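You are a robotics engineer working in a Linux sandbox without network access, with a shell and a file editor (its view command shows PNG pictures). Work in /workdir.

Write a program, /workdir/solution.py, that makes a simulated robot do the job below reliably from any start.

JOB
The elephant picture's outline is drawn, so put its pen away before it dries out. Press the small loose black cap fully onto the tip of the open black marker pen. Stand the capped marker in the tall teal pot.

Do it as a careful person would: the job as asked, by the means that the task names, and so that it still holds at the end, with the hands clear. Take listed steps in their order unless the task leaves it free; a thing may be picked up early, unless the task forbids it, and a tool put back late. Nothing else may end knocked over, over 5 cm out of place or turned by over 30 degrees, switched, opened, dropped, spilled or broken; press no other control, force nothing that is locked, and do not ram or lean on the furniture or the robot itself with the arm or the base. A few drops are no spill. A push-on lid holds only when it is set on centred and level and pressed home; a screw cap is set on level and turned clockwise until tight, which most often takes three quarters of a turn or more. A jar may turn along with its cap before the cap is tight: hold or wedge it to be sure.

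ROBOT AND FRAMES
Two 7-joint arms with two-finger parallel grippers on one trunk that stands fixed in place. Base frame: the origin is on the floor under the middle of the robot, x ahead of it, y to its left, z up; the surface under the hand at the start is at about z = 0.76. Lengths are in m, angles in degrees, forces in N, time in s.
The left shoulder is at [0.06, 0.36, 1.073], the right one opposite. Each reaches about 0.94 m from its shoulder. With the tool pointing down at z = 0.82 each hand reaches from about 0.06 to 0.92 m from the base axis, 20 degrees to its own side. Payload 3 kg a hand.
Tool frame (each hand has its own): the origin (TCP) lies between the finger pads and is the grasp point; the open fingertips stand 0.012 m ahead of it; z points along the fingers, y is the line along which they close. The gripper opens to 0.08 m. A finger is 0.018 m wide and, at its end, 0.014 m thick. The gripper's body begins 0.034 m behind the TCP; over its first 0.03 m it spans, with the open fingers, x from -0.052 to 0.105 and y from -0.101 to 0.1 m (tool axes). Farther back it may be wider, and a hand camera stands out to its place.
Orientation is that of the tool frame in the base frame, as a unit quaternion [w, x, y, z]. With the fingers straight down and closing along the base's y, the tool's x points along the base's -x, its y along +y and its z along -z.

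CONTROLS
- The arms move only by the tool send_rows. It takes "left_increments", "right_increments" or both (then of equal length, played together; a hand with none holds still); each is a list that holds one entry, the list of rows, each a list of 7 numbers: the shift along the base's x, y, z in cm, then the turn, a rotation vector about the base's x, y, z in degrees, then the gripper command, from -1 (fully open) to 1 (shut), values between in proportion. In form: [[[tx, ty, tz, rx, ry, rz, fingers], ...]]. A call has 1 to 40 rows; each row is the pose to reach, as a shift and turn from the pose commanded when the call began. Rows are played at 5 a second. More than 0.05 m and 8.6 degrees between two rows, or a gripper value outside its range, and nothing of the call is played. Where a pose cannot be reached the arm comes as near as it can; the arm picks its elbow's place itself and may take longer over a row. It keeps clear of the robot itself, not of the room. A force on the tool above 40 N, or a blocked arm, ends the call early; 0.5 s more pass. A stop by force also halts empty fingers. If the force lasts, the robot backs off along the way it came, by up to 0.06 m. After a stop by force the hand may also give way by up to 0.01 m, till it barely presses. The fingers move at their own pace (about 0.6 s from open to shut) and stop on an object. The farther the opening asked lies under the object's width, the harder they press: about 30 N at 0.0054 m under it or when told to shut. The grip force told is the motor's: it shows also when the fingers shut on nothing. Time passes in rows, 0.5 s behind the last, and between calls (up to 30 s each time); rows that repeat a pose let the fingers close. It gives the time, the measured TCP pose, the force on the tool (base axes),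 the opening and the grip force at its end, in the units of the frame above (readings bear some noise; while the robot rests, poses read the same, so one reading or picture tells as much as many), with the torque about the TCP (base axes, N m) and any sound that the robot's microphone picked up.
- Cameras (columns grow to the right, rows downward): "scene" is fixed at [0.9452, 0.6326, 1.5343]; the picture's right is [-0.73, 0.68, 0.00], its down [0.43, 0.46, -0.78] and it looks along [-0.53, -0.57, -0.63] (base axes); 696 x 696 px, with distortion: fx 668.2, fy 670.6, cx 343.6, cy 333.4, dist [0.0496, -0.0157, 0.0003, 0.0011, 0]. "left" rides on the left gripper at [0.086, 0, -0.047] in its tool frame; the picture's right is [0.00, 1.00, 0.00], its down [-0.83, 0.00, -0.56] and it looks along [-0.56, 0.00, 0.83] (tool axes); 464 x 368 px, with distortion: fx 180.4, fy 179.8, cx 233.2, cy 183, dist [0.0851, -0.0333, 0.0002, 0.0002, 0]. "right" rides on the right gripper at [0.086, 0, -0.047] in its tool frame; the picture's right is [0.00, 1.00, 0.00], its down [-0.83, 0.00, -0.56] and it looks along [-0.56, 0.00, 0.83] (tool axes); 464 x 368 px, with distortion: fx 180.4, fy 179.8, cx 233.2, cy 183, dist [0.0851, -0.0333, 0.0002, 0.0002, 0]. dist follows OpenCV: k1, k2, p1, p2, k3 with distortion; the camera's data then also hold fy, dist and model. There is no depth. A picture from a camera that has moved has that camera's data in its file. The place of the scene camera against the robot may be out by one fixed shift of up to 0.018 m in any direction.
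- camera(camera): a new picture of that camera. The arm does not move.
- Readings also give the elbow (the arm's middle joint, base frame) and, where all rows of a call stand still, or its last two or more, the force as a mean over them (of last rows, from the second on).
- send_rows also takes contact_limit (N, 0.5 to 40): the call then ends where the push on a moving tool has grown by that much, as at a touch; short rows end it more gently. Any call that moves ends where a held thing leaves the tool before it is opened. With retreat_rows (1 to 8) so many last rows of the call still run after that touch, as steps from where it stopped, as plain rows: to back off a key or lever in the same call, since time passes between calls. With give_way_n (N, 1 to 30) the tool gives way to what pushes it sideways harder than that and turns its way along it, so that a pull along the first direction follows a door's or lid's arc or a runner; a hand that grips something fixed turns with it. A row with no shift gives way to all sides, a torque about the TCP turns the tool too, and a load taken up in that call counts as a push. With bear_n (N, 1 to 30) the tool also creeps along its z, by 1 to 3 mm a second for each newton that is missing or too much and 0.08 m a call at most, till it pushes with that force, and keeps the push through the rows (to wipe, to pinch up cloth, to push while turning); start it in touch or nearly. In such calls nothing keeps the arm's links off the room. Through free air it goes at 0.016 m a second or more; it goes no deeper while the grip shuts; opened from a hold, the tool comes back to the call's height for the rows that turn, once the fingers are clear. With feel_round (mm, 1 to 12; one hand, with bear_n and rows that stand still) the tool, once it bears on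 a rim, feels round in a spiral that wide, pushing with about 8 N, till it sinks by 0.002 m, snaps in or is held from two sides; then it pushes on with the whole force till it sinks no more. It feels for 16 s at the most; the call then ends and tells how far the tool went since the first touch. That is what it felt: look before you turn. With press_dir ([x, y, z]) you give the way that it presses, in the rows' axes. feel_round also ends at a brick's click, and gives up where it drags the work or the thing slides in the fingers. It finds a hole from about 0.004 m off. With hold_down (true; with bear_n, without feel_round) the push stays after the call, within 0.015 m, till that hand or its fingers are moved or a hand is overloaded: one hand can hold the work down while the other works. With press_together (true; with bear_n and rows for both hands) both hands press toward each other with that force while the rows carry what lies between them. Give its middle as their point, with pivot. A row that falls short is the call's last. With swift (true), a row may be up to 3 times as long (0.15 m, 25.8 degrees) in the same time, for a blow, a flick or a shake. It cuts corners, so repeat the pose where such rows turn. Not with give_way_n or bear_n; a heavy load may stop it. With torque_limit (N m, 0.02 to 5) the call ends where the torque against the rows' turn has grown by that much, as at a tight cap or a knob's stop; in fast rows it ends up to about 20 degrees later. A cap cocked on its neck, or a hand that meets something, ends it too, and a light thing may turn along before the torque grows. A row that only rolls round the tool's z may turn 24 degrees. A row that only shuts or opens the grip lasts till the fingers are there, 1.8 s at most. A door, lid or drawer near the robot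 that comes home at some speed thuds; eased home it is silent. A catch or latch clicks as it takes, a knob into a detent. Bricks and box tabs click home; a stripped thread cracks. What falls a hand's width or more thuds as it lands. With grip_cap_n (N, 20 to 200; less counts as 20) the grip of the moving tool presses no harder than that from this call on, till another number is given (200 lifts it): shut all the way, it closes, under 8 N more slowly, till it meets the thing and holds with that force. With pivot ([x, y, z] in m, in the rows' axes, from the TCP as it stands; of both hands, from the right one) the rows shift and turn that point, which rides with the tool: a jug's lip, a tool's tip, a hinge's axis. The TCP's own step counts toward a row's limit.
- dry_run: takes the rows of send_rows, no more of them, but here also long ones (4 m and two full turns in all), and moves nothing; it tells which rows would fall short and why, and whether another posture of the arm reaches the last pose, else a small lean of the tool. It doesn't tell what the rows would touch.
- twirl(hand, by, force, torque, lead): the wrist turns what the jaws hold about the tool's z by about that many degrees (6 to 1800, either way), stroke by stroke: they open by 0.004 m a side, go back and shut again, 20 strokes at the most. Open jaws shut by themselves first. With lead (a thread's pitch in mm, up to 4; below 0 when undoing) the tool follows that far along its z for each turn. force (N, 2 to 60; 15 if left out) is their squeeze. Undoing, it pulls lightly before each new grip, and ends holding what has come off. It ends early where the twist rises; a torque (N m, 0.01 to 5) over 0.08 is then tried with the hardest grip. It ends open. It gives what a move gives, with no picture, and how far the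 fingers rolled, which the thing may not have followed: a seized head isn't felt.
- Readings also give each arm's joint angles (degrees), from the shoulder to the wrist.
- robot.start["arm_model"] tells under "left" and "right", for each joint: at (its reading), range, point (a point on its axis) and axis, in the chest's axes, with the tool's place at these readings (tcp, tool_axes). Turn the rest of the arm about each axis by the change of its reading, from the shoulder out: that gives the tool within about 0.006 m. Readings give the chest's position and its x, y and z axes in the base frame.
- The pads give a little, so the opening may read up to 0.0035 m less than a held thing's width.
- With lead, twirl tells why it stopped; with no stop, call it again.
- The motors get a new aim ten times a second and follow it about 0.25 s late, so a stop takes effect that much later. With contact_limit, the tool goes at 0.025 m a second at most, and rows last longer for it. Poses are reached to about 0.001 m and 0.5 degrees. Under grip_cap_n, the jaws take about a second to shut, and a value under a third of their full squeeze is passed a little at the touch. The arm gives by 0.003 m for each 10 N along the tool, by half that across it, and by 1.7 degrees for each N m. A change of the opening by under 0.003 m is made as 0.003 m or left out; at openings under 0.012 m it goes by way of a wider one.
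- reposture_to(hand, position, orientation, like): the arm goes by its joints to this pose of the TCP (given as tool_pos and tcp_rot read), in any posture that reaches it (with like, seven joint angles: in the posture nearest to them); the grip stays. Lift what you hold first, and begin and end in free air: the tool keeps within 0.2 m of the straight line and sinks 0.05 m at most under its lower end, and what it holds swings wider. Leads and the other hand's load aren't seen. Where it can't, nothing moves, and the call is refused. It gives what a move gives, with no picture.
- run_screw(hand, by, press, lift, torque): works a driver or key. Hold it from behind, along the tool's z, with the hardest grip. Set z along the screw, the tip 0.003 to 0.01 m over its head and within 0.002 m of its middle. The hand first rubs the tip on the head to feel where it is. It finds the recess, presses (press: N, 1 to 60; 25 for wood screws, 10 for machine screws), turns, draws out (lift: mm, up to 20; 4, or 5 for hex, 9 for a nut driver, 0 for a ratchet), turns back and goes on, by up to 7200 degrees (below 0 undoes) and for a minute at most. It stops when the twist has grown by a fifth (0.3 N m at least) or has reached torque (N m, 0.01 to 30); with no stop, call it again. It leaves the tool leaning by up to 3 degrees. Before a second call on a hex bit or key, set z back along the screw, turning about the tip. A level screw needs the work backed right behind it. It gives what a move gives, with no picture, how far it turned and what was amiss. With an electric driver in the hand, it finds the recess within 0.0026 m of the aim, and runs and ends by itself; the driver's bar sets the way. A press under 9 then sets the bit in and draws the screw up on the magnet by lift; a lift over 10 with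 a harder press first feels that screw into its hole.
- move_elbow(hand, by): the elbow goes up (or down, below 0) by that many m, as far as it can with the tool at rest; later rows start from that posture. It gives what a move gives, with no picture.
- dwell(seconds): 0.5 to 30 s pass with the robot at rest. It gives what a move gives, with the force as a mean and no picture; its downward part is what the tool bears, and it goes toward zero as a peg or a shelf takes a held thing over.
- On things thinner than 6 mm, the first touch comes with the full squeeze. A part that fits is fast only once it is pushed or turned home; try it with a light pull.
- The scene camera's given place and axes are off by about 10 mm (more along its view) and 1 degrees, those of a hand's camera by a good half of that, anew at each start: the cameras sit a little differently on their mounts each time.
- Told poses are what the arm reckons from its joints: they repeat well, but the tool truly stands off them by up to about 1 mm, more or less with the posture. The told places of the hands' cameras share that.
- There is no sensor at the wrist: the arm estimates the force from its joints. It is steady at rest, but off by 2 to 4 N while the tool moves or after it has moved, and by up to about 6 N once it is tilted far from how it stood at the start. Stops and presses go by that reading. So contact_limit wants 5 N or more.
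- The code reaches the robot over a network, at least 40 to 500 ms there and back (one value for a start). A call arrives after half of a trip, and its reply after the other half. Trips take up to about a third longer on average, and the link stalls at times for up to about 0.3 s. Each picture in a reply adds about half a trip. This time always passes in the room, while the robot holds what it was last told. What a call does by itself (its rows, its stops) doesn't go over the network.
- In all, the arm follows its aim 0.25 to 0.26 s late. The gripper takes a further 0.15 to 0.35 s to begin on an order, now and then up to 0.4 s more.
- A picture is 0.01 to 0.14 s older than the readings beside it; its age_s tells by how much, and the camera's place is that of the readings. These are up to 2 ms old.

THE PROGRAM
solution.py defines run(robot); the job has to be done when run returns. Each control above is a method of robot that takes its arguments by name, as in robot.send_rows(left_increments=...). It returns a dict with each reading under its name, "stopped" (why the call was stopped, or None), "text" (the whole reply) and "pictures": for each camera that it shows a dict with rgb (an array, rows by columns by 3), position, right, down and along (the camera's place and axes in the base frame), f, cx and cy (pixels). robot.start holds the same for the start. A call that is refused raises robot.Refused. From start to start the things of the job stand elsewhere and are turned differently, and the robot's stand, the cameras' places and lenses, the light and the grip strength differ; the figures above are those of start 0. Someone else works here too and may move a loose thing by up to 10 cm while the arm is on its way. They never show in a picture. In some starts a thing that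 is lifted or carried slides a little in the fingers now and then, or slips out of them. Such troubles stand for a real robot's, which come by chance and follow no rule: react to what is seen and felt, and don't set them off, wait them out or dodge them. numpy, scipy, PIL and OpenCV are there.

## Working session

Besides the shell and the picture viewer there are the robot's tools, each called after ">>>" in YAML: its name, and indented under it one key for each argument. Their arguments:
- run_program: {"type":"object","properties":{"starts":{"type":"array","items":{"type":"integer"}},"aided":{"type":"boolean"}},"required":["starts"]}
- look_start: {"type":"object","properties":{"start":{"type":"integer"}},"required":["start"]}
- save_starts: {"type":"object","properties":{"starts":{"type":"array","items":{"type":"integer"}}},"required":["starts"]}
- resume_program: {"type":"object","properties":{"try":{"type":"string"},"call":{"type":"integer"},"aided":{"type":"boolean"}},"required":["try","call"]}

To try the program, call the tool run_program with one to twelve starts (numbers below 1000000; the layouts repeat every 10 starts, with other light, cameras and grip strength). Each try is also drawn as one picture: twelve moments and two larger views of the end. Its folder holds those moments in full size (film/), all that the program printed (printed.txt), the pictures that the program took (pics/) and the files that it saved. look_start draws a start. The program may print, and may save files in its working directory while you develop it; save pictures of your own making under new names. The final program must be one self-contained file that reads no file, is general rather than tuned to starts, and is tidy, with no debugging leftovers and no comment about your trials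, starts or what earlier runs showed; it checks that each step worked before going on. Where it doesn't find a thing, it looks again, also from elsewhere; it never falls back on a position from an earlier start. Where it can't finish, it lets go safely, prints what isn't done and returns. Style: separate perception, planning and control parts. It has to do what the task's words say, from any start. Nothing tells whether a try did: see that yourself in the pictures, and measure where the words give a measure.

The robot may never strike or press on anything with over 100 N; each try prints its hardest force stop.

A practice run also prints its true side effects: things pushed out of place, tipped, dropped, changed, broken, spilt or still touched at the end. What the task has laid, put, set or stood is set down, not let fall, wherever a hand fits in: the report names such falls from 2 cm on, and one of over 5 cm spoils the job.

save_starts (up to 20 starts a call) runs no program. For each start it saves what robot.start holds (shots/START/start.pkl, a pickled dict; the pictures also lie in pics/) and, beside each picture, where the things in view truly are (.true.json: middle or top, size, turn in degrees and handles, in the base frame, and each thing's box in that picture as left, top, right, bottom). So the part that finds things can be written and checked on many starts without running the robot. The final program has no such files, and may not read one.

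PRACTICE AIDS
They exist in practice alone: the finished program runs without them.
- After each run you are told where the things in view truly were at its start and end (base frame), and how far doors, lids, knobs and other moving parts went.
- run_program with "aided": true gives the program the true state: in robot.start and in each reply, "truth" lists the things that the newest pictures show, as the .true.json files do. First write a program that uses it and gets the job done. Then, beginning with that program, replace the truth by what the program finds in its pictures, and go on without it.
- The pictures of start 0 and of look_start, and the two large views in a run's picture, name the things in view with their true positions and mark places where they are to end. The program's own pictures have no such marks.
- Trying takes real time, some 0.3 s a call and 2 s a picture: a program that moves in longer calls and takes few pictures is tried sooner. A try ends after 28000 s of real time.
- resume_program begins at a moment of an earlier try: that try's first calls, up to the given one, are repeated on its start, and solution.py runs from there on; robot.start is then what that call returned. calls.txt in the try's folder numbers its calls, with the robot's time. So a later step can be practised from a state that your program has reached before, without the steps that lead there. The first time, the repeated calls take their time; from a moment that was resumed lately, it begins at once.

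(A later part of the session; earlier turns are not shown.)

```bash
cd /workdir && cat src/c_rod.py
```

```text
def outline_points(eye, shape, centre, axis, stations):
    """A rod's silhouette as seen from eye: points, outward directions and directions along it.

    First come the two flanks at the stations, then five points on the rear and on the front.
    Centres and axes may be given in rows, for many poses at once.
    """
    centre, axis = centre[..., None, :], axis[..., None, :]

    def dot(a, b):
        return (a * b).sum(axis=-1, keepdims=True)

    to_eye = eye - centre - axis * dot(eye - centre, axis)
    toward = unit(to_eye)
    across = np.cross(axis, toward)
    radii = shape.radius(stations)[:, None]
    sine = np.minimum(radii / np.maximum(dot(to_eye, toward), 1e-6), 0.9)
    parts = []
    for side in (-1, 1):
        outward = side * across * np.sqrt(1 - sine ** 2) + toward * sine
        parts.append((centre + stations[:, None] * axis + radii * outward, outward, axis + 0 * outward))
    arc = np.radians([-50, -25, 0, 25, 50])[:, None]
    for end, station in ((-1, shape.stations[0]), (1, shape.stations[-1])):
        middle = centre + station * axis
        far = np.where(end * dot(eye - middle, axis) > 0, -toward, toward)
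        rim = middle + shape.radius(station) * (np.cos(arc) * far + np.sin(arc) * across)
        parts.append((rim, end * axis + 0 * rim, np.cos(arc) * across - np.sin(arc) * far))
    return [np.concatenate(part, axis=-2) for part in zip(*parts)]


def outline_stations(shape, span):
    """Stations within a span, close together near the ends."""
    first, last = shape.stations[0], shape.stations[-1]
    near_end = np.array([1, 1.7, 2.4]) * MM
    stations = np.r_[first + 0.6 * MM + near_end, np.arange(first + 5 * MM, last - 4 * MM, 2 * MM),
                     last - near_end]
    return stations[(stations >= span[0]) & (stations <= span[1])]


class Outline:
    """The edges that one view shows of a rod, looked for near the given pose."""

    def __init__(self, view, rod, bulges, reach, span):
        shape = rod.shape
        self.view, self.stations = view, outline_stations(shape, span)
        on_clip = (self.stations > shape.clip[0]) & (self.stations < shape.clip[1])
        self.on_clip = np.r_[np.kron(np.eye(2), on_clip[:, None]), np.zeros((10, 2))]
        points, outward, along = self._points(rod, bulges)
        pixels = view.project(points)
        self.normals = image_normals(pixels, view.project(points + MM * along),
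                                     view.project(points + MM * outward))
        width = 2 * max(shape.radii) / float(view.pixel_size(rod.centre))
        self.edges, height = view.edges(pixels, self.normals, min(reach, 0.6 * width + 1))
        ends = [span[0] <= shape.stations[i] <= span[1] for i in (0, -1)]
        wanted = np.r_[np.ones(2 * len(self.stations), bool), np.repeat(ends, 5)]
        self.seen = wanted & view.shows(points, margin=3)
        self.found = self.seen & (height > 8)

    def _points(self, rod, bulges):
        points, outward, along = outline_points(self.view.camera.p, rod.shape, rod.centre,
                                                rod.axis, self.stations)
        return points + (self.on_clip @ bulges)[:, None] * outward, outward, along

    def misfit(self, rod, bulges):
        pixels = self.view.project(self._points(rod, bulges)[0])
        return ((pixels - self.edges) * self.normals).sum(axis=1)


def clip_line(views, rod, widenings):
    """The line across the rod on which a clip explains how much wider each view shows it."""
    lines = heading(np.arange(0, 180, 5)) @ frame(rod.axis, TOOL_X + 0.1 * TOOL_Y + UP).T
    across = np.array([unit(np.cross(rod.axis, rod.centre - view.camera.p)) for view in views])
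    expected = np.maximum(6.9 * abs(lines @ across.T) - 4.1, 0)
    weights = np.exp(-((expected - widenings / MM) ** 2).sum(axis=1) / 0.5) + 1e-12
    return np.linalg.eigh((lines.T * weights) @ lines)[1][:, -1]


def fit_rod(views, guess, prior, reaches=(5, 3, 2), span=(-1, 1)):
    """Fit a rod's pose to its edges.  prior(rod) gives further residuals, in deviations.

    Returns the rod and, for each view, the share of its outline that lies on an edge.
    """
    tilts = frame(guess.axis, np.eye(3)[np.argmin(abs(guess.axis))])[:, :2]
    has_clip = guess.shape is not PEN

    def unpack(x):
        rod = Rod(guess.shape, guess.centre + x[:3] * MM, unit(guess.axis + tilts @ np.radians(x[3:5])))
        return rod, x[5:].reshape(-1, 2) * MM if has_clip else np.zeros((len(views), 2))

    def residuals(x):
        rod, bulges = unpack(x)
        errors = [soften(o.misfit(rod, b), 0.15 * reach + 0.3)[o.found]
                  for o, b in zip(outlines, bulges)]
        return np.concatenate(errors + [prior(rod), x[:5] / 30, x[5:] / 5])

    count = 2 * len(views) * has_clip
    x = np.r_[np.zeros(5), np.full(count, 0.5)]
    bounds = (np.r_[np.full(5, -np.inf), np.zeros(count)],
              np.r_[np.full(5, np.inf), np.full(count, CLIP_HEIGHT / MM)])
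    for reach in reaches:
        rod, bulges = unpack(x)
        outlines = [Outline(view, rod, b, reach, span) for view, b in zip(views, bulges)]
        x = least_squares(residuals, x, bounds=bounds, max_nfev=20, ftol=1e-4).x
    rod, bulges = unpack(x)
    if has_clip:
        rod.clip = clip_line(views, rod, bulges.sum(axis=1))
    return rod, [np.sum(o.found & (abs(o.misfit(rod, b)) < 1.3)) / max(o.seen.sum(), 12)
                 for o, b in zip(outlines, bulges)]


def edge_scores(view, shape, centres, axes, span=(-1, 1)):
    """For each pose, the mean step from dark to light across the rod's outline."""
    stations = outline_stations(shape, span)[::2]
    points, outward, _ = outline_points(view.camera.p, shape, centres, axes, stations)
    pixels = view.project(points)
    normals = view.project(points + MM * outward) - pixels
    normals = unit(normals) * np.maximum(np.linalg.norm(normals, axis=-1, keepdims=True), 1.3)
    step = sample(view.log_light, pixels + normals) - sample(view.log_light, pixels - normals)
    ends = [span[0] <= shape.stations[i] <= span[1] for i in (0, -1)]
    weights = np.r_[np.ones(2 * len(stations)), np.repeat(ends, 5)]
    return (np.clip(step, -0.2, 0.7) * view.shows(points)) @ weights / weights.sum()


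def settle_on_table(view, rod):
    """The pose near a rod's at which its outline follows the view's edges best."""
    along = unit(at_height(rod.centre - view.camera.p, 0)) if rod.upright else rod.axis
    across = np.cross(UP, along)
    for scale in (1.0, 0.4):
        turns = [0] if rod.upright else range(-3, 4)
        grid = np.array(list(product(range(-4, 5), range(-4, 5), turns))) * scale
        centres = rod.centre + (2.5 * grid[:, :1] * along + 1.2 * grid[:, 1:2] * across) * MM
        axes = unit(rod.axis + grid[:, 2:] * across * 1.2 * MM / rod.shape.front)
        best = np.argmax(edge_scores(view, rod.shape, centres, axes))
        rod = Rod(rod.shape, centres[best], axes[best])
    return rod


def mouth_lead(view, cap):
    """Above 0 if the cap's front is its mouth, going by whether the end in view is a dark hole."""
    to_eye = view.camera.p - cap.centre
    facing = np.sign(cap.axis @ to_eye)
    place = Pose(cap.centre, frame(facing * cap.axis, to_eye))
    disc = np.array([(x, y, 0) for x, y in product(range(-3, 4), repeat=2) if np.hypot(x, y) < 3.2])
    face = min(np.percentile(view.read(view.light, place.apply(disc * MM + z * TOOL_Z)), 25)
               for z in CAP.front + np.array([-MM, 0, MM]))
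    wall = (max(CAP.radii) * heading(np.arange(-40, 41, 10))[:, None]
            + np.outer(np.arange(10, 18) * MM, TOOL_Z))
    body = np.percentile(view.read(view.light, place.apply(wall)), 30)
    return float(facing * np.log(0.56 * (body + 3) / (face + 3)))


def seen_widths(view, rod):
    """The stations at which the view shows both flanks of a rod, and its width at each."""
    outline = Outline(view, rod, np.zeros(2), 1 + 2 * MM / view.pixel_size(rod.centre), (-1, 1))
    stations, flanks = outline.stations, slice(0, 2 * len(outline.stations))
    narrower = outline.misfit(rod, np.zeros(2))[flanks].reshape(2, -1).sum(axis=0)
    widths = 2 * rod.shape.radius(stations) - narrower * view.pixel_size(rod.point(stations))
    both = outline.found[flanks].reshape(2, -1).all(axis=0)
    return stations[both], widths[both]


def front_lead(view, rod):
    """How much more the rod's front looks like the front than its rear does; 0 if undecided.

    The bare pen is narrower at its front than at its rear, the capped one wider.
    """
    shape = rod.shape
    if shape is CAP:
        return mouth_lead(view, rod)
    stations, widths = seen_widths(view, rod)
    front = stations > shape.plain[0]
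    rear = shape.stations[0] + shape.stations[-1] - stations > shape.plain[0]
    if min(front.sum(), rear.sum()) < 3:
        return 0.0
    wider = np.clip((widths - np.median(widths)) / MM, -3, 3)
    return float(wider[front].mean() - wider[rear].mean()) * (-1 if shape is PEN else 1)


def resting_height(shape, upright):
    return TABLE + (-shape.stations[0] if upright else max(shape.radii))


def on_table(rod):
    """Prior for a rod that lies or stands on the table, or on something flat on it."""
    rise = (rod.centre[2] - resting_height(rod.shape, rod.upright)) / (1.5 * MM)
    lean = rod.axis[:2] if rod.upright else [rod.axis[2], 0.0]
    return np.r_[rise, np.degrees(lean) / 0.5]


def rod_scores(view, shape, centres, axes):
    """How well the view bears out a dark rod at each of the poses, from 0 to 1."""
    first, last = shape.stations[0], shape.stations[-1]
    stations = np.linspace(first + 5 * MM, last - 4 * MM, 5 if shape is CAP else 14)
    plain = (stations >= shape.plain[0]) & (stations <= shape.plain[1])
    sight = unit(centres - view.camera.p)
    across = unit(np.cross(axes, sight))[:, None]
    middles = centres[:, None] + stations[:, None] * axes[:, None]
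    radii = shape.radius(stations)[:, None]
    blur = 1.5 * view.pixel_size(centres)[:, None, None] + (3 if shape is CAP else 1.5) * MM
    seen = view.shows(middles)

    def darker(dark, light, full=0.5):
        return np.clip((light - dark) / full, 0, 1)

    core = np.stack([view.read(view.log_light, middles + k * radii * across)
                     for k in (-0.75, -0.45, 0, 0.45, 0.75)])
    darkest, both_sides = core.min(axis=0), np.maximum(core[:2].min(axis=0), core[3:].min(axis=0))
    dark = np.where(plain, np.minimum(both_sides, darkest + 0.4), darkest)
    beside = [view.read(view.log_light, middles + k * (radii + blur) * across) for k in (-1, 1)]
    full = np.where(plain, 0.55, 0.4)
    flanks = seen * 0.5 * (darker(dark, np.minimum(*beside), full)
                           + darker(dark, np.mean(beside, axis=0), full))
    score = flanks.sum(axis=1) / np.maximum(seen.sum(axis=1), 0.8 * len(stations))
    score *= np.sqrt(flanks[:, plain].mean(axis=1))

    tone = np.median(dark[:, plain], axis=1)
    lengthwise = unit(axes - sight * (sight * axes).sum(axis=1, keepdims=True))
    slant = abs((sight * axes).sum(axis=1, keepdims=True))
    ends = []
    for sign, station in ((-1, first), (1, shape.front)):
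        past = slant * shape.radius(station) + blur[:, 0] + MM
        point = centres + station * axes + sign * past * lengthwise
        ends.append(np.where(view.shows(point), darker(tone, view.read(view.log_light, point)), 0.6))
    score *= 0.3 + 0.7 * np.minimum(*ends)

    coloured = seen & (view.read(view.paint, middles) > 0.4)
    score *= np.where(coloured.sum(axis=1) > 1, 0.3, 1.0)
    if shape is not CAP:
        label = darker(tone[:, None], core[1:4].max(axis=0))[:, ~plain].mean(axis=1)
        score *= 0.65 + 0.35 * np.minimum(2 * label, 1)
    return score


def likeness(view, rod):
    """How well a fitted rod agrees with the view in outline, colour and size, from 0 to 1."""
    shape, pixel = rod.shape, float(view.pixel_size(rod.centre))
    first, last = shape.stations[0], shape.stations[-1]
    sight = unit(rod.centre - view.camera.p)
    across = unit(np.cross(rod.axis, sight))

    def band(layer, stations, offsets):
        sideways = np.multiply.outer(np.array(offsets) * MM, across)
        return view.read(layer, rod.point(stations) + sideways[:, None])

    def darkness(stations):
        core = band(view.log_light, stations, np.linspace(-2.5, 2.5, 5)).mean(axis=0)
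        beside = band(view.log_light, stations, [-8 - pixel / MM, 8 + pixel / MM]).min(axis=0)
        return np.mean((beside - core) * view.shows(rod.point(stations)))

    body, plain = np.arange(first + 4 * MM, last - 3 * MM, 2 * MM), np.linspace(*shape.plain, 16)
    colour = np.sort(band(view.paint, body, [-2.5, 0, 2.5]).max(axis=0))[-5]
    mottle = np.ptp(np.median(band(view.log_light, plain, np.linspace(-3, 3, 5)), axis=0))
    slant = abs(sight @ rod.axis)
    past = (max(shape.radii) * slant + pixel + np.array([2, 4, 6]) * MM) / np.sqrt(1.01 - slant ** 2)
    overhang = max(darkness(first - past), darkness(last + past)) / max(darkness(plain), 0.2)

    stations, widths = seen_widths(view, rod)
    narrower = (2 * shape.radius(stations) - widths)[(stations >= body[0]) & (stations <= body[-1])]
    narrower = np.percentile(narrower, 30) / MM if len(narrower) > 3 else np.inf

    shifts = np.array([a * across + b * rod.axis
                       for a, b in product(range(-2, 3), (-5, -2.5, 0, 2.5, 5))]) * MM
    return float(rod_scores(view, shape, rod.centre + shifts, rod.axis + 0 * shifts).max()
                 * np.interp(colour, [0.25, 0.5], [1, 0.1])
                 * np.interp(overhang, [0.35, 0.8], [1, 0.1])
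                 * np.interp(narrower, [1.2, 2.8], [1, 0.3])
                 * np.interp(mottle * (shape is not PEN), [0.45, 0.8], [1, 0.3]))


def level_grid(near, radius, step, height):
    steps = np.arange(-radius, radius, step)
    x, y = np.meshgrid(near[0] + steps, near[1] + steps, indexing="ij")
    return np.stack([x, y, np.full_like(x, height)], axis=-1)


def dark_spots(view, near, radius, height):
    """Points at this height at which the view shows something dark and narrow."""
    points = level_grid(near, radius, 2.5 * MM, height)
    level = view.read(view.log_light, points)
    darkness = cv2.morphologyEx(level, cv2.MORPH_BLACKHAT, np.ones((15, 15)))
    hollow = level <= cv2.blur(level, (5, 5))
    sharp = (view.pixel_size(points) < 2.8 * MM) & (unit(points - view.camera.p)[..., 2] < -0.45)
    return points[(darkness > 0.35) & hollow & sharp & view.shows(points)]


def guess_rods(view, shape, near, radius):
    """Rough poses on the table around a point at which the view may show a shape."""
    postures = {PEN: [heading(np.arange(0, 360, 3))],
                MARKER: [heading(np.arange(0, 360, 3)), UP[None]],
                CAP: [heading(np.arange(0, 180, 10)), -UP[None]]}
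    for ways in postures[shape]:
        height = resting_height(shape, abs(ways[0, 2]) > 0.5) + np.mean(shape.plain) * ways[0, 2]
        spots = dark_spots(view, near, radius, height)
        spots, axes = np.repeat(spots, len(ways), axis=0), np.tile(ways, (len(spots), 1))
        centres = spots - np.mean(shape.plain) * axes
        ends = [view.read(view.log_light, centres + station * axes) for station in shape.plain]
        keep = np.maximum(*ends) < view.read(view.log_light, spots) + 0.6
        centres, axes = centres[keep], axes[keep]
        scores = np.concatenate([[]] + [rod_scores(view, shape, centres[i:i + 8000], axes[i:i + 8000])
                                        for i in range(0, len(centres), 8000)])
        scores[abs((unit(centres - view.camera.p) * axes).sum(axis=1)) > 0.95] = 0
        for _ in range(5):
            if not scores.size or scores.max() < 0.3:
                break
            best = np.argmax(scores)
            yield Rod(shape, centres[best], axes[best])
            offsets = centres - centres[best]
            along = np.clip(offsets @ axes[best], -shape.front, shape.front)
            scores[np.linalg.norm(offsets - np.outer(along, axes[best]), axis=1) < 15 * MM] = 0


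def fit_on_table(view, guess):
    """The rod near a guess in one view, the right way round, as (share of outline seen, rod)."""
    ways = [settle_on_table(view, guess)]
    if guess.shape is not CAP and not guess.upright:
        ways.append(settle_on_table(view, ways[0].reversed()))
    fits = [fit_rod([view], way, on_table, (3, 2)) for way in ways]
    rod, (share,) = max(fits, key=lambda fit: front_lead(view, fit[0]) + 5 * fit[1][0])
    if rod.shape is CAP and mouth_lead(view, rod) < 0:
        rod = rod.reversed()
    return share, rod


def find_rods(view, shape, near, radius):
    """What looks like the shape on the table around a point, as (quality, rod), best first."""
    view = view.tuned_to(shape)
    fits = [fit_on_table(view, guess) for guess in guess_rods(view, shape, near, radius)]
    found = [(share * likeness(view, rod), rod) for share, rod in fits]
    return sorted((item for item in found if item[0] > 0.3), key=lambda item: -item[0])


def ranked_places(views, shape):
    """The distinct places at which the shape may be, those that most views agree on first."""
    found = [item for view in views for item in find_rods(view, shape, *WHOLE_TABLE)]

    def support(rod):
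        return sum(quality ** 2 for quality, fellow in found
                   if length(fellow.middle - rod.middle) < 12 * MM and fellow.upright == rod.upright)

    places = []
    for rod in sorted((rod for _, rod in found), key=support, reverse=True):
        if all(length(rod.centre - better) > 0.05 for better in places):
            places.append(rod.centre)
    return places


def confirm_rod(views, found):
    """Of the rods found in the last of these close views, the one that is surely there, or None.

    One view cannot tell how a cap lies or how far off a standing thing is: two have to agree.
    """
    confirmed = []
    for quality, rod in found:
        whole = views[-1].shows(rod.ends).all()
        if rod.shape is not CAP and not rod.upright:
            confirmed.append((quality * whole, rod))
            continue
        for pair in product(views[:-1], views[-1:]):
            agreed, shares = fit_rod(pair, rod, on_table)
            qualities = [share * likeness(view, agreed) for view, share in zip(pair, shares)]
            if whole and np.all(abs(on_table(agreed)) < 4):
                confirmed.append((np.sqrt(np.prod(qualities)), agreed))
    quality, rod = max(confirmed, key=lambda item: item[0], default=(0, None))
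    return rod if quality > 0.5 else None


def fit_held(views, tool, hold, span, play=6 * MM):
    """Measure how a rod lies between the fingers, starting from how it was thought to lie.

    Only the span of stations is looked at; play is how far the rod may have slid lengthwise.
    Returns the rod in the tool's frame and the least share of its outline that a view bore out.
    """
    into_tool, grip = tool.inverse(), -hold.centre @ hold.axis

    def between_pads(rod):
        held = rod.moved(into_tool)
        moved = held.point(grip) - hold.point(grip)
        slide = moved @ hold.axis
        return np.r_[(moved - slide * hold.axis) / (2 * MM), slide / play,
                     np.degrees(held.axis[1]) / 2]

    best, best_shares = hold, [0.0]
    for slide, pivot in product((0, 1.2 * play, -1.2 * play), (0, 7, -7, 15, -15)):
        slid = Rod(hold.shape, hold.point(slide), hold.axis)
        guess = slid.moved(tool * Pose(np.zeros(3), turn([0, pivot, 0])))
        rod, shares = fit_rod(views, guess, between_pads, (12, 6, 3, 2), span)
        if sum(shares) > sum(best_shares):
            best, best_shares = rod.moved(into_tool), shares
        if min(best_shares) > 0.7:
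            break
    return best, min(best_shares)


def clinging_side(view, hold):
    """On which pad of the open fingers, +1 or -1 along the tool's y, a marker has stayed."""
    aside = (view.opening / 2 - max(hold.shape.radii)) * TOOL_Y
    return max((1, -1), key=lambda side: fit_held(
        [view], view.tool, Rod(hold.shape, hold.centre + side * aside, hold.axis), (0, 1))[1])


def stands_in_pot(views, pot):
    """Whether two of the views agree on a marker that rises from the pot's floor over its rim."""
    floor, span = TABLE + 4 * MM, (20 * MM, 1)
    feet = level_grid(pot, 0.028, 7 * MM, floor).reshape(-1, 3)
    feet = feet[np.linalg.norm((feet - pot)[:, :2], axis=1) < 0.03]
    rims = np.concatenate([pot + heading(np.arange(0, 360, 3)) * (POT_RADIUS - inset * MM)
                           for inset in (6, 9)])
    axes = unit(rims - feet[:, None]).reshape(-1, 3)
    centres = np.repeat(feet, len(rims), axis=0) - MARKER.stations[0] * axes
    scores = []
    for view in views:
        end_on = abs((unit(centres - view.camera.p) * axes).sum(axis=1)) > 0.95
        scores.append(edge_scores(view, MARKER, centres, axes, span) * ~end_on)
    best = np.argmax([2, 1] @ np.sort(scores, axis=0)[-2:])
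    rod, shares = fit_rod(views, Rod(MARKER, centres[best], axes[best]),
                          lambda rod: (rod.ends[0, 2:] - floor) / (3 * MM), span=span)
    at_rim = rod.point((POT_RIM - rod.centre[2]) / rod.axis[2])
    return sorted(shares)[-2] > 0.62 and distance_to_pot(at_rim, pot) < POT_RADIUS - 2 * MM


POT_SCORE = 0.42


def find_pot(view, near, radius):
    """The middle of the pot's rim, a thin teal ring, as (score, point)."""
    step, border = 2 * MM, 25
    points = level_grid(near, radius + border * step, step, POT_RIM)
    teal = view.read(view.teal, points)
    seen = view.shows(points) & (view.pixel_size(points) < 2.8 * MM)
    size = len(points) - 2 * border

    def around(layer, angle, distance):
        i, j = border + np.rint(heading(angle)[:2] * distance / step).astype(int)
        return layer[i:i + size, j:j + size]

    ring, inner, outer = cv2.dilate(teal, np.ones((2, 2)), anchor=(0, 0)), 0, 0
    for angle in range(0, 360, 10):
        rim, shown = around(ring, angle, POT_RADIUS), around(seen, angle, POT_RADIUS)
        inner = inner + shown * np.clip((rim - around(teal, angle, 0.75 * POT_RADIUS)) / 0.12, -1, 1)
        outer = outer + shown * np.clip((rim - around(teal, angle, 1.3 * POT_RADIUS)) / 0.25, 0, 1)
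    scores = cv2.blur(np.maximum(inner, 0) * outer / 36 ** 2, (2, 2))
    i, j = np.unravel_index(np.argmax(scores), scores.shape)
    return float(scores[i, j]), points[i + border, j + border]


def clutter(views, patches, *rods):
    """For each patch of table points, how much of it shows edges of other things than the rods.

    The newest view that shows a patch counts; a patch that none shows is taken as full.
    """
    result = np.full(len(patches), np.nan)
    for view in reversed(views):
        todo = np.flatnonzero(np.isnan(result))
        points = patches[todo]
        seen = view.shows(points) & (view.pixel_size(points) < 2.2 * MM)
        busy = np.clip((view.contrast - 0.25) / 0.5, 0, 1)
        for rod in rods:
            ends = np.clip(view.project(rod.ends), -2000, 2000).astype(int).tolist()
            width = (2 * max(rod.shape.radii) + 4 * MM) / view.pixel_size(rod.centre) + 9
            cv2.line(busy, *map(tuple, ends), 0, int(width))
        shown = seen.mean(axis=1) > 0.9
        result[todo[shown]] = (view.read(busy, points) * seen).mean(axis=1)[shown]
    return np.nan_to_num(result, nan=1.0)
```

```bash
cd /workdir && cat src/d_plan.py src/e_ctrl.py
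```

```text
# ======================================================================== planning

SIDE = {"left": 1, "right": -1}
SHOULDERS = {hand: np.array([0.06, 0.36 * SIDE[hand], 1.073]) for hand in HANDS}
MID_TWIST = {"left": -45.0, "right": 45.0}      # middle of the last joint's range
STRETCH = (0.24, 0.712)                         # least and most, from shoulder to wrist
FINGERTIP = 12.2 * MM                           # ahead of the TCP
TRAVEL = TABLE + 0.16                           # TCP height that clears the pot
HOME_DEPTH = 33.5 * MM                          # of the pen's tip in the closed cap
PEN_GRIP = -22 * MM                             # stations of the TCP for the join
CAP_GRIP = -9 * MM
PEN_IN_HAND = Rod(PEN, -PEN_GRIP * TOOL_X + 3 * MM * TOOL_Z, TOOL_X)
CAP_IN_HAND = Rod(CAP, -CAP_GRIP * TOOL_Z, TOOL_Z)


def taker(shape):
    """The hand that brings a rod to the join."""
    return CAP_HAND if shape is CAP else PEN_HAND


def marker_of(part):
    """The capped marker to which a pen or a cap in its place belongs."""
    if part.shape is CAP:
        return Rod(MARKER, part.point(CAP.front - HOME_DEPTH + PEN.front), -part.axis)
    return Rod(MARKER, part.centre, part.axis)


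def other(hand):
    return "left" if hand == "right" else "right"


def outward(hand, point):
    return unit(at_height(point - SHOULDERS[hand], 0))


def tool_down(point, x):
    return Pose(np.array(point, float), frame(-UP, x))


def tilt_and_yaw(pose):
    tilt = swing(-UP, pose.R[:, 2])
    return tilt, azimuth_of(turn(-tilt) @ pose.R[:, 0])


def twist_of(hand, pose):
    """The tool's turn from where its x points back to the shoulder, within the joint's range."""
    twist = tilt_and_yaw(pose)[1] - azimuth_of(-outward(hand, pose.p))
    return (twist - MID_TWIST[hand] + 180) % 360 - 180 + MID_TWIST[hand]


def stretch(hand, pose):
    """Distance from the shoulder to the wrist."""
    z = pose.R[:, 2]
    flange = pose.p - 0.21 * z - SHOULDERS[hand]
    along = flange @ z
    return np.hypot(along, length(flange - along * z) - 0.088)


def reachable(hand, pose):
    near_trunk = pose.p[0] < 0.25
    near_other_arm = pose.p[1] * SIDE[hand] < -0.18
    twisted = abs(twist_of(hand, pose) - MID_TWIST[hand]) > 152
    return (STRETCH[0] < stretch(hand, pose) < STRETCH[1]
            and not (near_trunk or near_other_arm or twisted))


def path(hand, start, goal, count):
    """Poses along a straight line that turn the way round which the wrist allows."""
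    (tilt, yaw), (goal_tilt, _) = tilt_and_yaw(start), tilt_and_yaw(goal)
    sweep = (twist_of(hand, goal) - twist_of(hand, start)
             + azimuth_of(outward(hand, goal.p)) - azimuth_of(outward(hand, start.p)))
    return [Pose(start.p + t * (goal.p - start.p),
                 turn(tilt + t * (goal_tilt - tilt)) @ frame(-UP, heading(yaw + t * sweep)))
            for t in np.linspace(0, 1, count + 1)[1:]]


def rows_needed(hand, start, goal, step):
    poses = [start] + path(hand, start, goal, 24)
    angle = max(length(rotvec_of(b.R @ a.R.T)) for a, b in zip(poses, poses[1:])) * 24
    return max(1, int(np.ceil(length(goal.p - start.p) / step)), int(np.ceil(angle / 7.5)))


def overhang(hold):
    """How much farther a held rod reaches past the fingers than TRAVEL allows for."""
    if hold is None:
        return 0.0
    return max(hold.ends[:, 2].max() - 0.035, 0)


def rest_pose(hand, hold, pot, busy=()):
    """Where a hand waits, well aside from any busy points; with a load, low and not over the pot."""
    side, least = SIDE[hand], 0.42 if hold is None else 0.35
    y = side * (0.48 if any(point[1] * side > least - 0.3 for point in busy) else least)
    if hold is None:
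        return tool_down([0.52, y, TABLE + 0.26], -TOOL_X)
    poses = [tool_down([x, y, TRAVEL + overhang(hold)], -TOOL_X) for x in (0.54, 0.68)]
    return max(poses, key=lambda pose: min(pot_gap(pose, pot), 0.1))


def lookouts():
    """Hands and poses from which, one after another, the whole table is seen."""
    spots = [(0.42, 0.2), (0.50, -0.18), (0.66, -0.1), (0.62, 0.25), (0.62, -0.42),
             (0.36, -0.12), (0.38, -0.45), (0.45, 0.48), (0.72, 0.1)]
    return [("left" if y > 0 else "right", tool_down([x, y, TABLE + 0.29], -TOOL_X))
            for x, y in spots]


def viewpoints(hand, point, height):
    """Poses from which the hand's camera sees a point obliquely, each from another side."""
    poses = []
    for side in (-35, 35, 0, -80, 80):
        back = turn(side * UP) @ -outward(hand, point)
        pose = tool_down(at_height(point + 0.025 * back, height), back)
        now = stretch(hand, pose)
        shift = np.clip(now, STRETCH[0] + 0.03, STRETCH[1] - 0.012) - now
        pose = pose.shifted(shift * outward(hand, pose.p))
        if abs(shift) < 0.12 and reachable(hand, pose):
            poses.append(pose)
    return poses


def pot_gap(pose, pot):
    """Level distance between the pot's wall and the body of a hand that points down."""
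    if pot is None:
        return 1.0
    x, y, _ = pose.inverse().apply(at_height(pot, pose.p[2]))
    palm = np.hypot(max(abs(x) - 0.04, 0), max(abs(y) - 0.105, 0))
    camera = np.hypot(max(abs(x - 0.027) - 0.08, 0), max(abs(y) - 0.025, 0))
    return min(palm, camera) - POT_RADIUS


def patch(pose, xs, ys):
    """Table points under a tool, on a grid given in mm along its level x and y."""
    x = unit(at_height(pose.R[:, 0], 0))
    grid = np.array(list(product(xs, ys))) * MM
    return at_height(pose.p, TABLE) + grid[:, :1] * x + grid[:, 1:] * np.cross(UP, x)


def failures_near(hand, pose, failed):
    """How often the hand has had no luck at about this pose."""
    return sum(hand == who and length((pose.p - old.p)[:2]) < 0.05
               and np.trace(pose.R.T @ old.R) > 2.85 for who, old in failed)


def ready_to_join(hand, hold):
    """Whether a rod is held so that the two hands can meet without touching."""
    grip = -hold.centre @ hold.axis
    if hold.shape is CAP:
        aligned = min(angle_between(hold.axis, way) for way in (TOOL_Z, TOOL_X)) < 18
        return hand == CAP_HAND and aligned and -19 * MM < grip < -3 * MM
    front = hold.point(PEN.front)
    camera = np.array([[0.105, 0, -0.034], [0.105, 0, -0.064]])
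    overhang = np.max((camera - front) @ hold.axis)
    aligned = angle_between(hold.axis, TOOL_X) < 14
    return hand == PEN_HAND and aligned and overhang < 22 * MM and grip > -40 * MM


def grasp_poses(rod):
    """Ways to take a rod off the table, as (tool pose, cost)."""
    if rod.upright:
        point = max(rod.ends, key=lambda end: end[2]) - (CAP.front + CAP_GRIP) * UP
        for yaw, lean in product(range(0, 360, 15), (0, -15, -25)):
            axes = frame(-UP, heading(yaw)) @ turn(lean * TOOL_Y)
            on_clip = 0 if rod.clip is None else abs(axes[:, 1] @ rod.clip)
            yield Pose(point, axes), abs(lean) / 50 + 0.3 * on_clip
        return
    stations = [CAP_GRIP, 0] if rod.shape is CAP else np.array([-22, -27, -8, 4, 16, 38, -45]) * MM
    for station, sign, lean in product(stations, (1, -1), (0, 12, -15)):
        axes = frame(-UP, sign * rod.axis) @ turn(-lean * TOOL_Y)
        drop = FINGERTIP * np.cos(np.radians(lean)) + 8 * MM * abs(np.sin(np.radians(lean)))
        point = at_height(rod.point(station), rod.centre[2] - max(rod.shape.radii) + drop)
        yield Pose(point, axes), abs(lean) / 50 + abs(station) + 0.03 * (sign < 0)


def grasp_options(rod, pot):
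    """The ways to take a rod that are within reach and clear of the pot, as (hand, pose, cost)."""
    options = []
    for (pose, cost), hand in product(grasp_poses(rod), HANDS):
        gap = 1.0 if pose.p[2] > POT_RIM + 0.02 else pot_gap(pose, pot)
        if reachable(hand, pose) and gap > 8 * MM:
            options.append((hand, pose, cost + 10 * max(0.03 - gap, 0)))
    return options


def plan_grasp(rod, views, pot, failed, tolerance):
    """The best hand and pose to take a rod with: fit for the join if there is room for that."""
    options = grasp_options(rod, pot)
    if not options:
        return None
    sides = np.r_[np.arange(-40, -9, 4), np.arange(12, 41, 4)]
    crowding = clutter(views, np.array([patch(pose, range(-10, 11, 5), sides)
                                        for _, pose, _ in options]), rod)
    costs = []
    for (hand, pose, cost), crowd in zip(options, crowding):
        hold = rod.moved(pose.inverse())
        final = ready_to_join(hand, hold) and pose.R[2, 2] < -0.99 and crowd < tolerance
        own_hand = CAP_HAND if rod.upright else taker(rod.shape)
        costs.append(cost + 2 * crowd - 2 * final + 0.8 * (hand != own_hand)
                     + 0.7 * failures_near(hand, pose, failed) ** 2
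                     + abs(twist_of(hand, pose) - 0.5 * MID_TWIST[hand]) / 2000)
    return options[int(np.argmin(costs))][:2]


def turned_about(pose, point, rotvec):
    rotation = turn(rotvec)
    return Pose(point + rotation @ (pose.p - point), rotation @ pose.R)


def follow(pose, old, new):
    """The pose moved along the table as the rod was."""
    yaw = 0 if new.upright else azimuth_of(new.axis) - azimuth_of(old.axis)
    return turned_about(pose, old.centre, yaw * UP).shifted(at_height(new.centre - old.centre, 0))


def holding_pose(hold, rod, tool_side, world_side):
    """The tool pose that brings a held rod to a place, with a tool direction toward one side."""
    axes = frame(rod.axis, world_side) @ frame(hold.axis, tool_side).T
    return Pose(rod.centre - axes @ hold.centre, axes)


def set_down_at(hand, hold, tool, spot):
    """The pose that puts a held rod on a spot, so that its own hand can take it well, and the rod.

    What points along the fingers and cannot stand is leant over until it sinks onto its side.
    """
    shape = hold.shape
    if shape is CAP and hold.axis[2] > 0.7:
        rod = Rod(shape, at_height(spot, resting_height(shape, True)), -UP)
        return holding_pose(hold, rod, TOOL_X, tool.R[:, 0]), rod
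    rod = Rod(shape, at_height(spot, resting_height(shape, False)), -outward(taker(shape), spot))
    if not hold.upright:
        return holding_pose(hold, rod, TOOL_Z, -UP), rod
    sideways = turn(-2 * MID_TWIST[hand] * UP) @ -outward(hand, spot)
    axes = frame(-UP, sideways) @ turn((40 if shape is CAP else 65) * TOOL_Y)
    slope = axes @ hold.axis
    centre = rod.centre + abs(slope[2] * shape.stations[0]) * UP
    return Pose(centre - axes @ hold.centre, axes), Rod(shape, rod.centre, unit(at_height(slope, 0)))


def plan_set_down(hand, hold, tool, views, pots, failed):
    """A pose that puts a held rod on a clear spot, and the rod as it will then be."""
    options = []
    for spot in level_grid([0.58, 0.0], 0.36, 0.02, TABLE).reshape(-1, 3):
        if not 0.48 < spot[0] < 0.78:
            continue
        pose, rod = set_down_at(hand, hold, tool, spot)
        next_pose = tool_down(rod.point(PEN_GRIP - 0.025), rod.axis)
        if rod.upright:
            next_pose = tool_down(rod.centre, -outward(CAP_HAND, spot))
        if (reachable(hand, pose) and reachable(taker(rod.shape), next_pose)
                and all(pot_gap(*pair) > 0.03 for pair in product((pose, next_pose), pots))):
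            options.append((pose, rod))
    if not options:
        return None
    now, half = hold.moved(tool), 40 if hold.shape is CAP else 85
    patches = np.array([patch(tool_down(rod.centre, -TOOL_X if rod.upright else rod.axis),
                              range(-half, half + 1, 5), range(-50, 51, 5)) for _, rod in options])
    costs = [length((rod.centre - now.centre)[:2]) + 0.5 * failures_near(hand, pose, failed)
             for pose, rod in options]
    return options[int(np.argmin(8 * clutter(views, patches, now) + costs))]


def plan_pot_place(pot, rod, views):
    """A clear place for the pot that leaves room for a hand round a rod that lies beside it."""
    along_rod = np.linspace(*rod.ends, 8)
    least = min(distance_to_pot(along_rod, pot), 0.06)
    places = [place for place in level_grid(pot, 0.2, 0.02, POT_RIM).reshape(-1, 3)
              if min(pot[0] - MM, 0.42) < place[0] < 0.7 and abs(place[1]) < max(abs(pot[1]), 0.36)
              and distance_to_pot(rod.centre, place) > 0.17
              and distance_to_pot(along_rod, np.linspace(pot, place, 8)[1:, None]) > least]
    if not places:
        return None
    grid = range(-40, 41, 5)
    patches = np.array([np.concatenate([patch(tool_down(point, TOOL_X), grid, grid)
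                                        for point in (place, (pot + place) / 2)]) for place in places])
    crowding = clutter(views, patches, rod, Rod(POT, pot, UP))
    return places[int(np.argmin(4 * crowding + np.linalg.norm(places - pot, axis=1)))]


def plan_pot_grip(pot, goal):
    """The hand and the pose that pinch the pot's wall and can carry it to the goal."""
    options = []
    for hand, yaw, side in product(HANDS, range(0, 360, 30), (-1, 1)):
        pose = tool_down(pot - 8 * MM * UP, heading(yaw))
        pose = pose.shifted(side * (POT_RADIUS - MM) * pose.R[:, 1])
        if reachable(hand, pose) and reachable(hand, pose.shifted(goal - pot)):
            options.append((stretch(hand, pose) + abs(twist_of(hand, pose)) / 200, hand, pose))
    return min(options, key=lambda option: option[0])[1:] if options else None


@dataclass
class Meeting:
    """Where the pen's tip is held for the join, and how the pen points."""
    tip: np.ndarray
    axis: np.ndarray

    @property
    def below(self):
        return frame(self.axis, -UP)[:, 0]

    @property
    def beside(self):
        return np.cross(self.below, self.axis)

    def pen_pose(self, hold):
        rod = Rod(hold.shape, self.tip - PEN.front * self.axis, self.axis)
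        return holding_pose(hold, rod, TOOL_Z, self.below)

    def cap_pose(self, hold, pen, depth):
        """The pose that holds the cap on the pen's axis, with the tip this deep in it."""
        rod = Rod(CAP, pen.point(PEN.front - depth + CAP.front), -pen.axis)
        return holding_pose(hold, rod, TOOL_Y, -self.below)


def plan_meetings(pen, cap, pot):
    """Meetings for these holds, best first: within easy reach, the pot neither below nor in view."""
    spots = ((0.58, -0.05), (0.60, -0.16), (0.62, 0.04), (0.66, -0.07), (0.68, -0.17))
    meetings = [Meeting(np.array([x, y, TABLE + 0.2]), heading(azimuth, 50))
                for azimuth in (135, 115, 155) for x, y in spots]

    def cost(rank):
        meeting = meetings[rank]
        pen_pose = meeting.pen_pose(pen)
        cap_pose = meeting.cap_pose(cap, pen.moved(pen_pose), HOME_DEPTH)
        strain = max(stretch(PEN_HAND, pen_pose), stretch(CAP_HAND, cap_pose)) - STRETCH[1]
        sight = unit(meeting.below + 0.25 * meeting.beside - 0.12 * meeting.axis)
        background = meeting.tip + np.outer(np.linspace(0.1, 0.2, 5), sight / -sight[2])
        approach = meeting.tip + np.outer(np.linspace(0, 0.12, 5), meeting.axis)
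        return (0.03 * rank + 30 * max(strain + 0.04, 0)
                + 30 * max(0.09 - distance_to_pot(background, pot), 0)
                + 5 * max(0.17 - distance_to_pot(approach, pot), 0))

    return [meetings[rank] for rank in sorted(range(len(meetings)), key=cost)]


def pot_pose(hold, pot, height):
    """The pose that holds the marker upright over the pot's middle, its rear end at this height."""
    rod = Rod(MARKER, at_height(pot, height - MARKER.stations[0]), UP)
    return holding_pose(hold, rod, TOOL_X, turn(-40 * UP) @ -outward(CAP_HAND, pot))


# ========================================================================= control

class Setback(Exception):
    """A step went wrong; the job can go on from how things are now."""


class GiveUp(Exception):
    """The job cannot be finished."""


class Body:
    """The two arms, what their hands hold, and the cameras."""

    def __init__(self, robot):
        self.robot, self.reading = robot, robot.start
        self.aim = {hand: self.pose(hand) for hand in HANDS}
        self.gap = {hand: self.opening(hand) for hand in HANDS}
        self.held = dict.fromkeys(HANDS)        # rods in their tools' frames
        self.dropped = []                       # rods where they were last held
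        self.sounds = []                        # the reports of what was heard
        pictures = robot.start["pictures"]
        self.cameras = {hand: HandCamera(pictures[hand], self.pose(hand)) for hand in HANDS}
        self.first_views = {hand: self.cameras[hand].view(pictures[hand], self.opening(hand))
                            for hand in HANDS}

    def pose(self, hand):
        w, x, y, z = self.reading[hand + "_tcp_rot"]
        return Pose(np.array(self.reading[hand + "_tool_pos"], float),
                    Rotation.from_quat([x, y, z, w]).as_matrix())

    def opening(self, hand):
        return self.reading[hand + "_opening"]

    def force(self, hand):
        return np.array(self.reading[hand + "_ft_force"], float)

    def heard(self, sound):
        return any(sound in report for report in self.sounds)

    def load(self, hand):
        """The held rod in the base frame."""
        return self.held[hand].moved(self.pose(hand))

    def look(self, name):
        picture = self.robot.camera(camera=name)["pictures"][name]
        if name == "scene":
            return View(picture, told_pose(picture))
        return self.cameras[name].view(picture, self.opening(name))

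    def _play(self, paths, options):
        """One call of rows; returns why it stopped, or None."""
        rows = {}
        for hand, poses in paths.items():
            start, fingers = self.aim[hand], float(np.clip(1 - self.gap[hand] / 0.04, -1, 1))
            rows[hand + "_increments"] = [[
                (100 * (pose.p - start.p)).tolist() + rotvec_of(pose.R @ start.R.T).tolist()
                + [fingers] for pose in poses]]
        try:
            self.reading = self.robot.send_rows(**rows, **options)
        except self.robot.Refused as refusal:
            raise Setback(f"a move was refused ({refusal})") from refusal
        self.sounds += [line for line in self.reading["text"].splitlines() if "heard" in line]
        stopped = self.reading["stopped"]
        astray = stopped or "bear_n" in options or "out of reach" in self.reading["text"]
        for hand, poses in paths.items():
            self.aim[hand] = self.pose(hand) if astray else poses[-1]
        self._check_loads()
        return stopped

    def _check_loads(self):
        lost = [hand for hand in HANDS if self.held[hand] and self.opening(hand) < 5 * MM]
        for hand in lost:
            self.dropped.append(self.load(hand))
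            self.held[hand] = None
        if lost:
            raise Setback(f"the {self.dropped[-1].shape.name} slipped out of the fingers")

    def run(self, goals, step=0.035, rest=0, **options):
        """Move hands together on straight lines; returns why they stopped early, or None."""
        count = max(rows_needed(hand, self.aim[hand], goal, step) for hand, goal in goals.items())
        paths = {hand: path(hand, self.aim[hand], goal, count) + [goal] * rest
                 for hand, goal in goals.items()}
        for first in range(0, count + rest, 40):
            stopped = self._play({h: poses[first:first + 40] for h, poses in paths.items()}, options)
            if stopped:
                return stopped
        return None

    def move(self, hand, goal, step=0.035, rest=0):
        """Move through free air, and check that the hand got there."""
        stopped = self.run({hand: goal}, step, rest)
        if not stopped and length(self.pose(hand).p - goal.p) > 5 * MM:
            stopped = self.run({hand: goal}, step, rest=3)
        if stopped or length(self.pose(hand).p - goal.p) > 8 * MM:
            self.aim[hand] = self.pose(hand)
            raise Setback(f"the {hand} hand did not get where it should ({stopped or 'out of reach'})")

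    def touch(self, hand, goal, step=5 * MM, limit=6):
        """Move slowly; returns whether the hand met something on the way."""
        return self.run({hand: goal}, step, contact_limit=limit) is not None

    def rise(self, hand, height):
        if self.aim[hand].p[2] < height - 5 * MM:
            self.run({hand: self.aim[hand].at_height(height)}, step=0.025)

    def travel(self, hand, goal, height=TRAVEL):
        """Up to a safe height, across, and down to the goal."""
        height += overhang(self.held[hand])
        self.rise(hand, height)
        if goal.p[2] < height - 5 * MM:
            self.move(hand, goal.at_height(height))
        self.move(hand, goal)

    def fingers(self, hand, gap):
        self.gap[hand] = gap
        self.run({hand: self.aim[hand]}, rest=2)

    def grip(self, hand, hold, widths):
        """Shut the fingers; returns whether they stopped on something of the right width."""
        self.fingers(hand, 0)
        if widths[0] < self.opening(hand) < widths[1]:
            self.held[hand] = hold
        return self.held[hand] is not None

    def release(self, hand, gap):
        self.held[hand] = None
        self.fingers(hand, gap)
```

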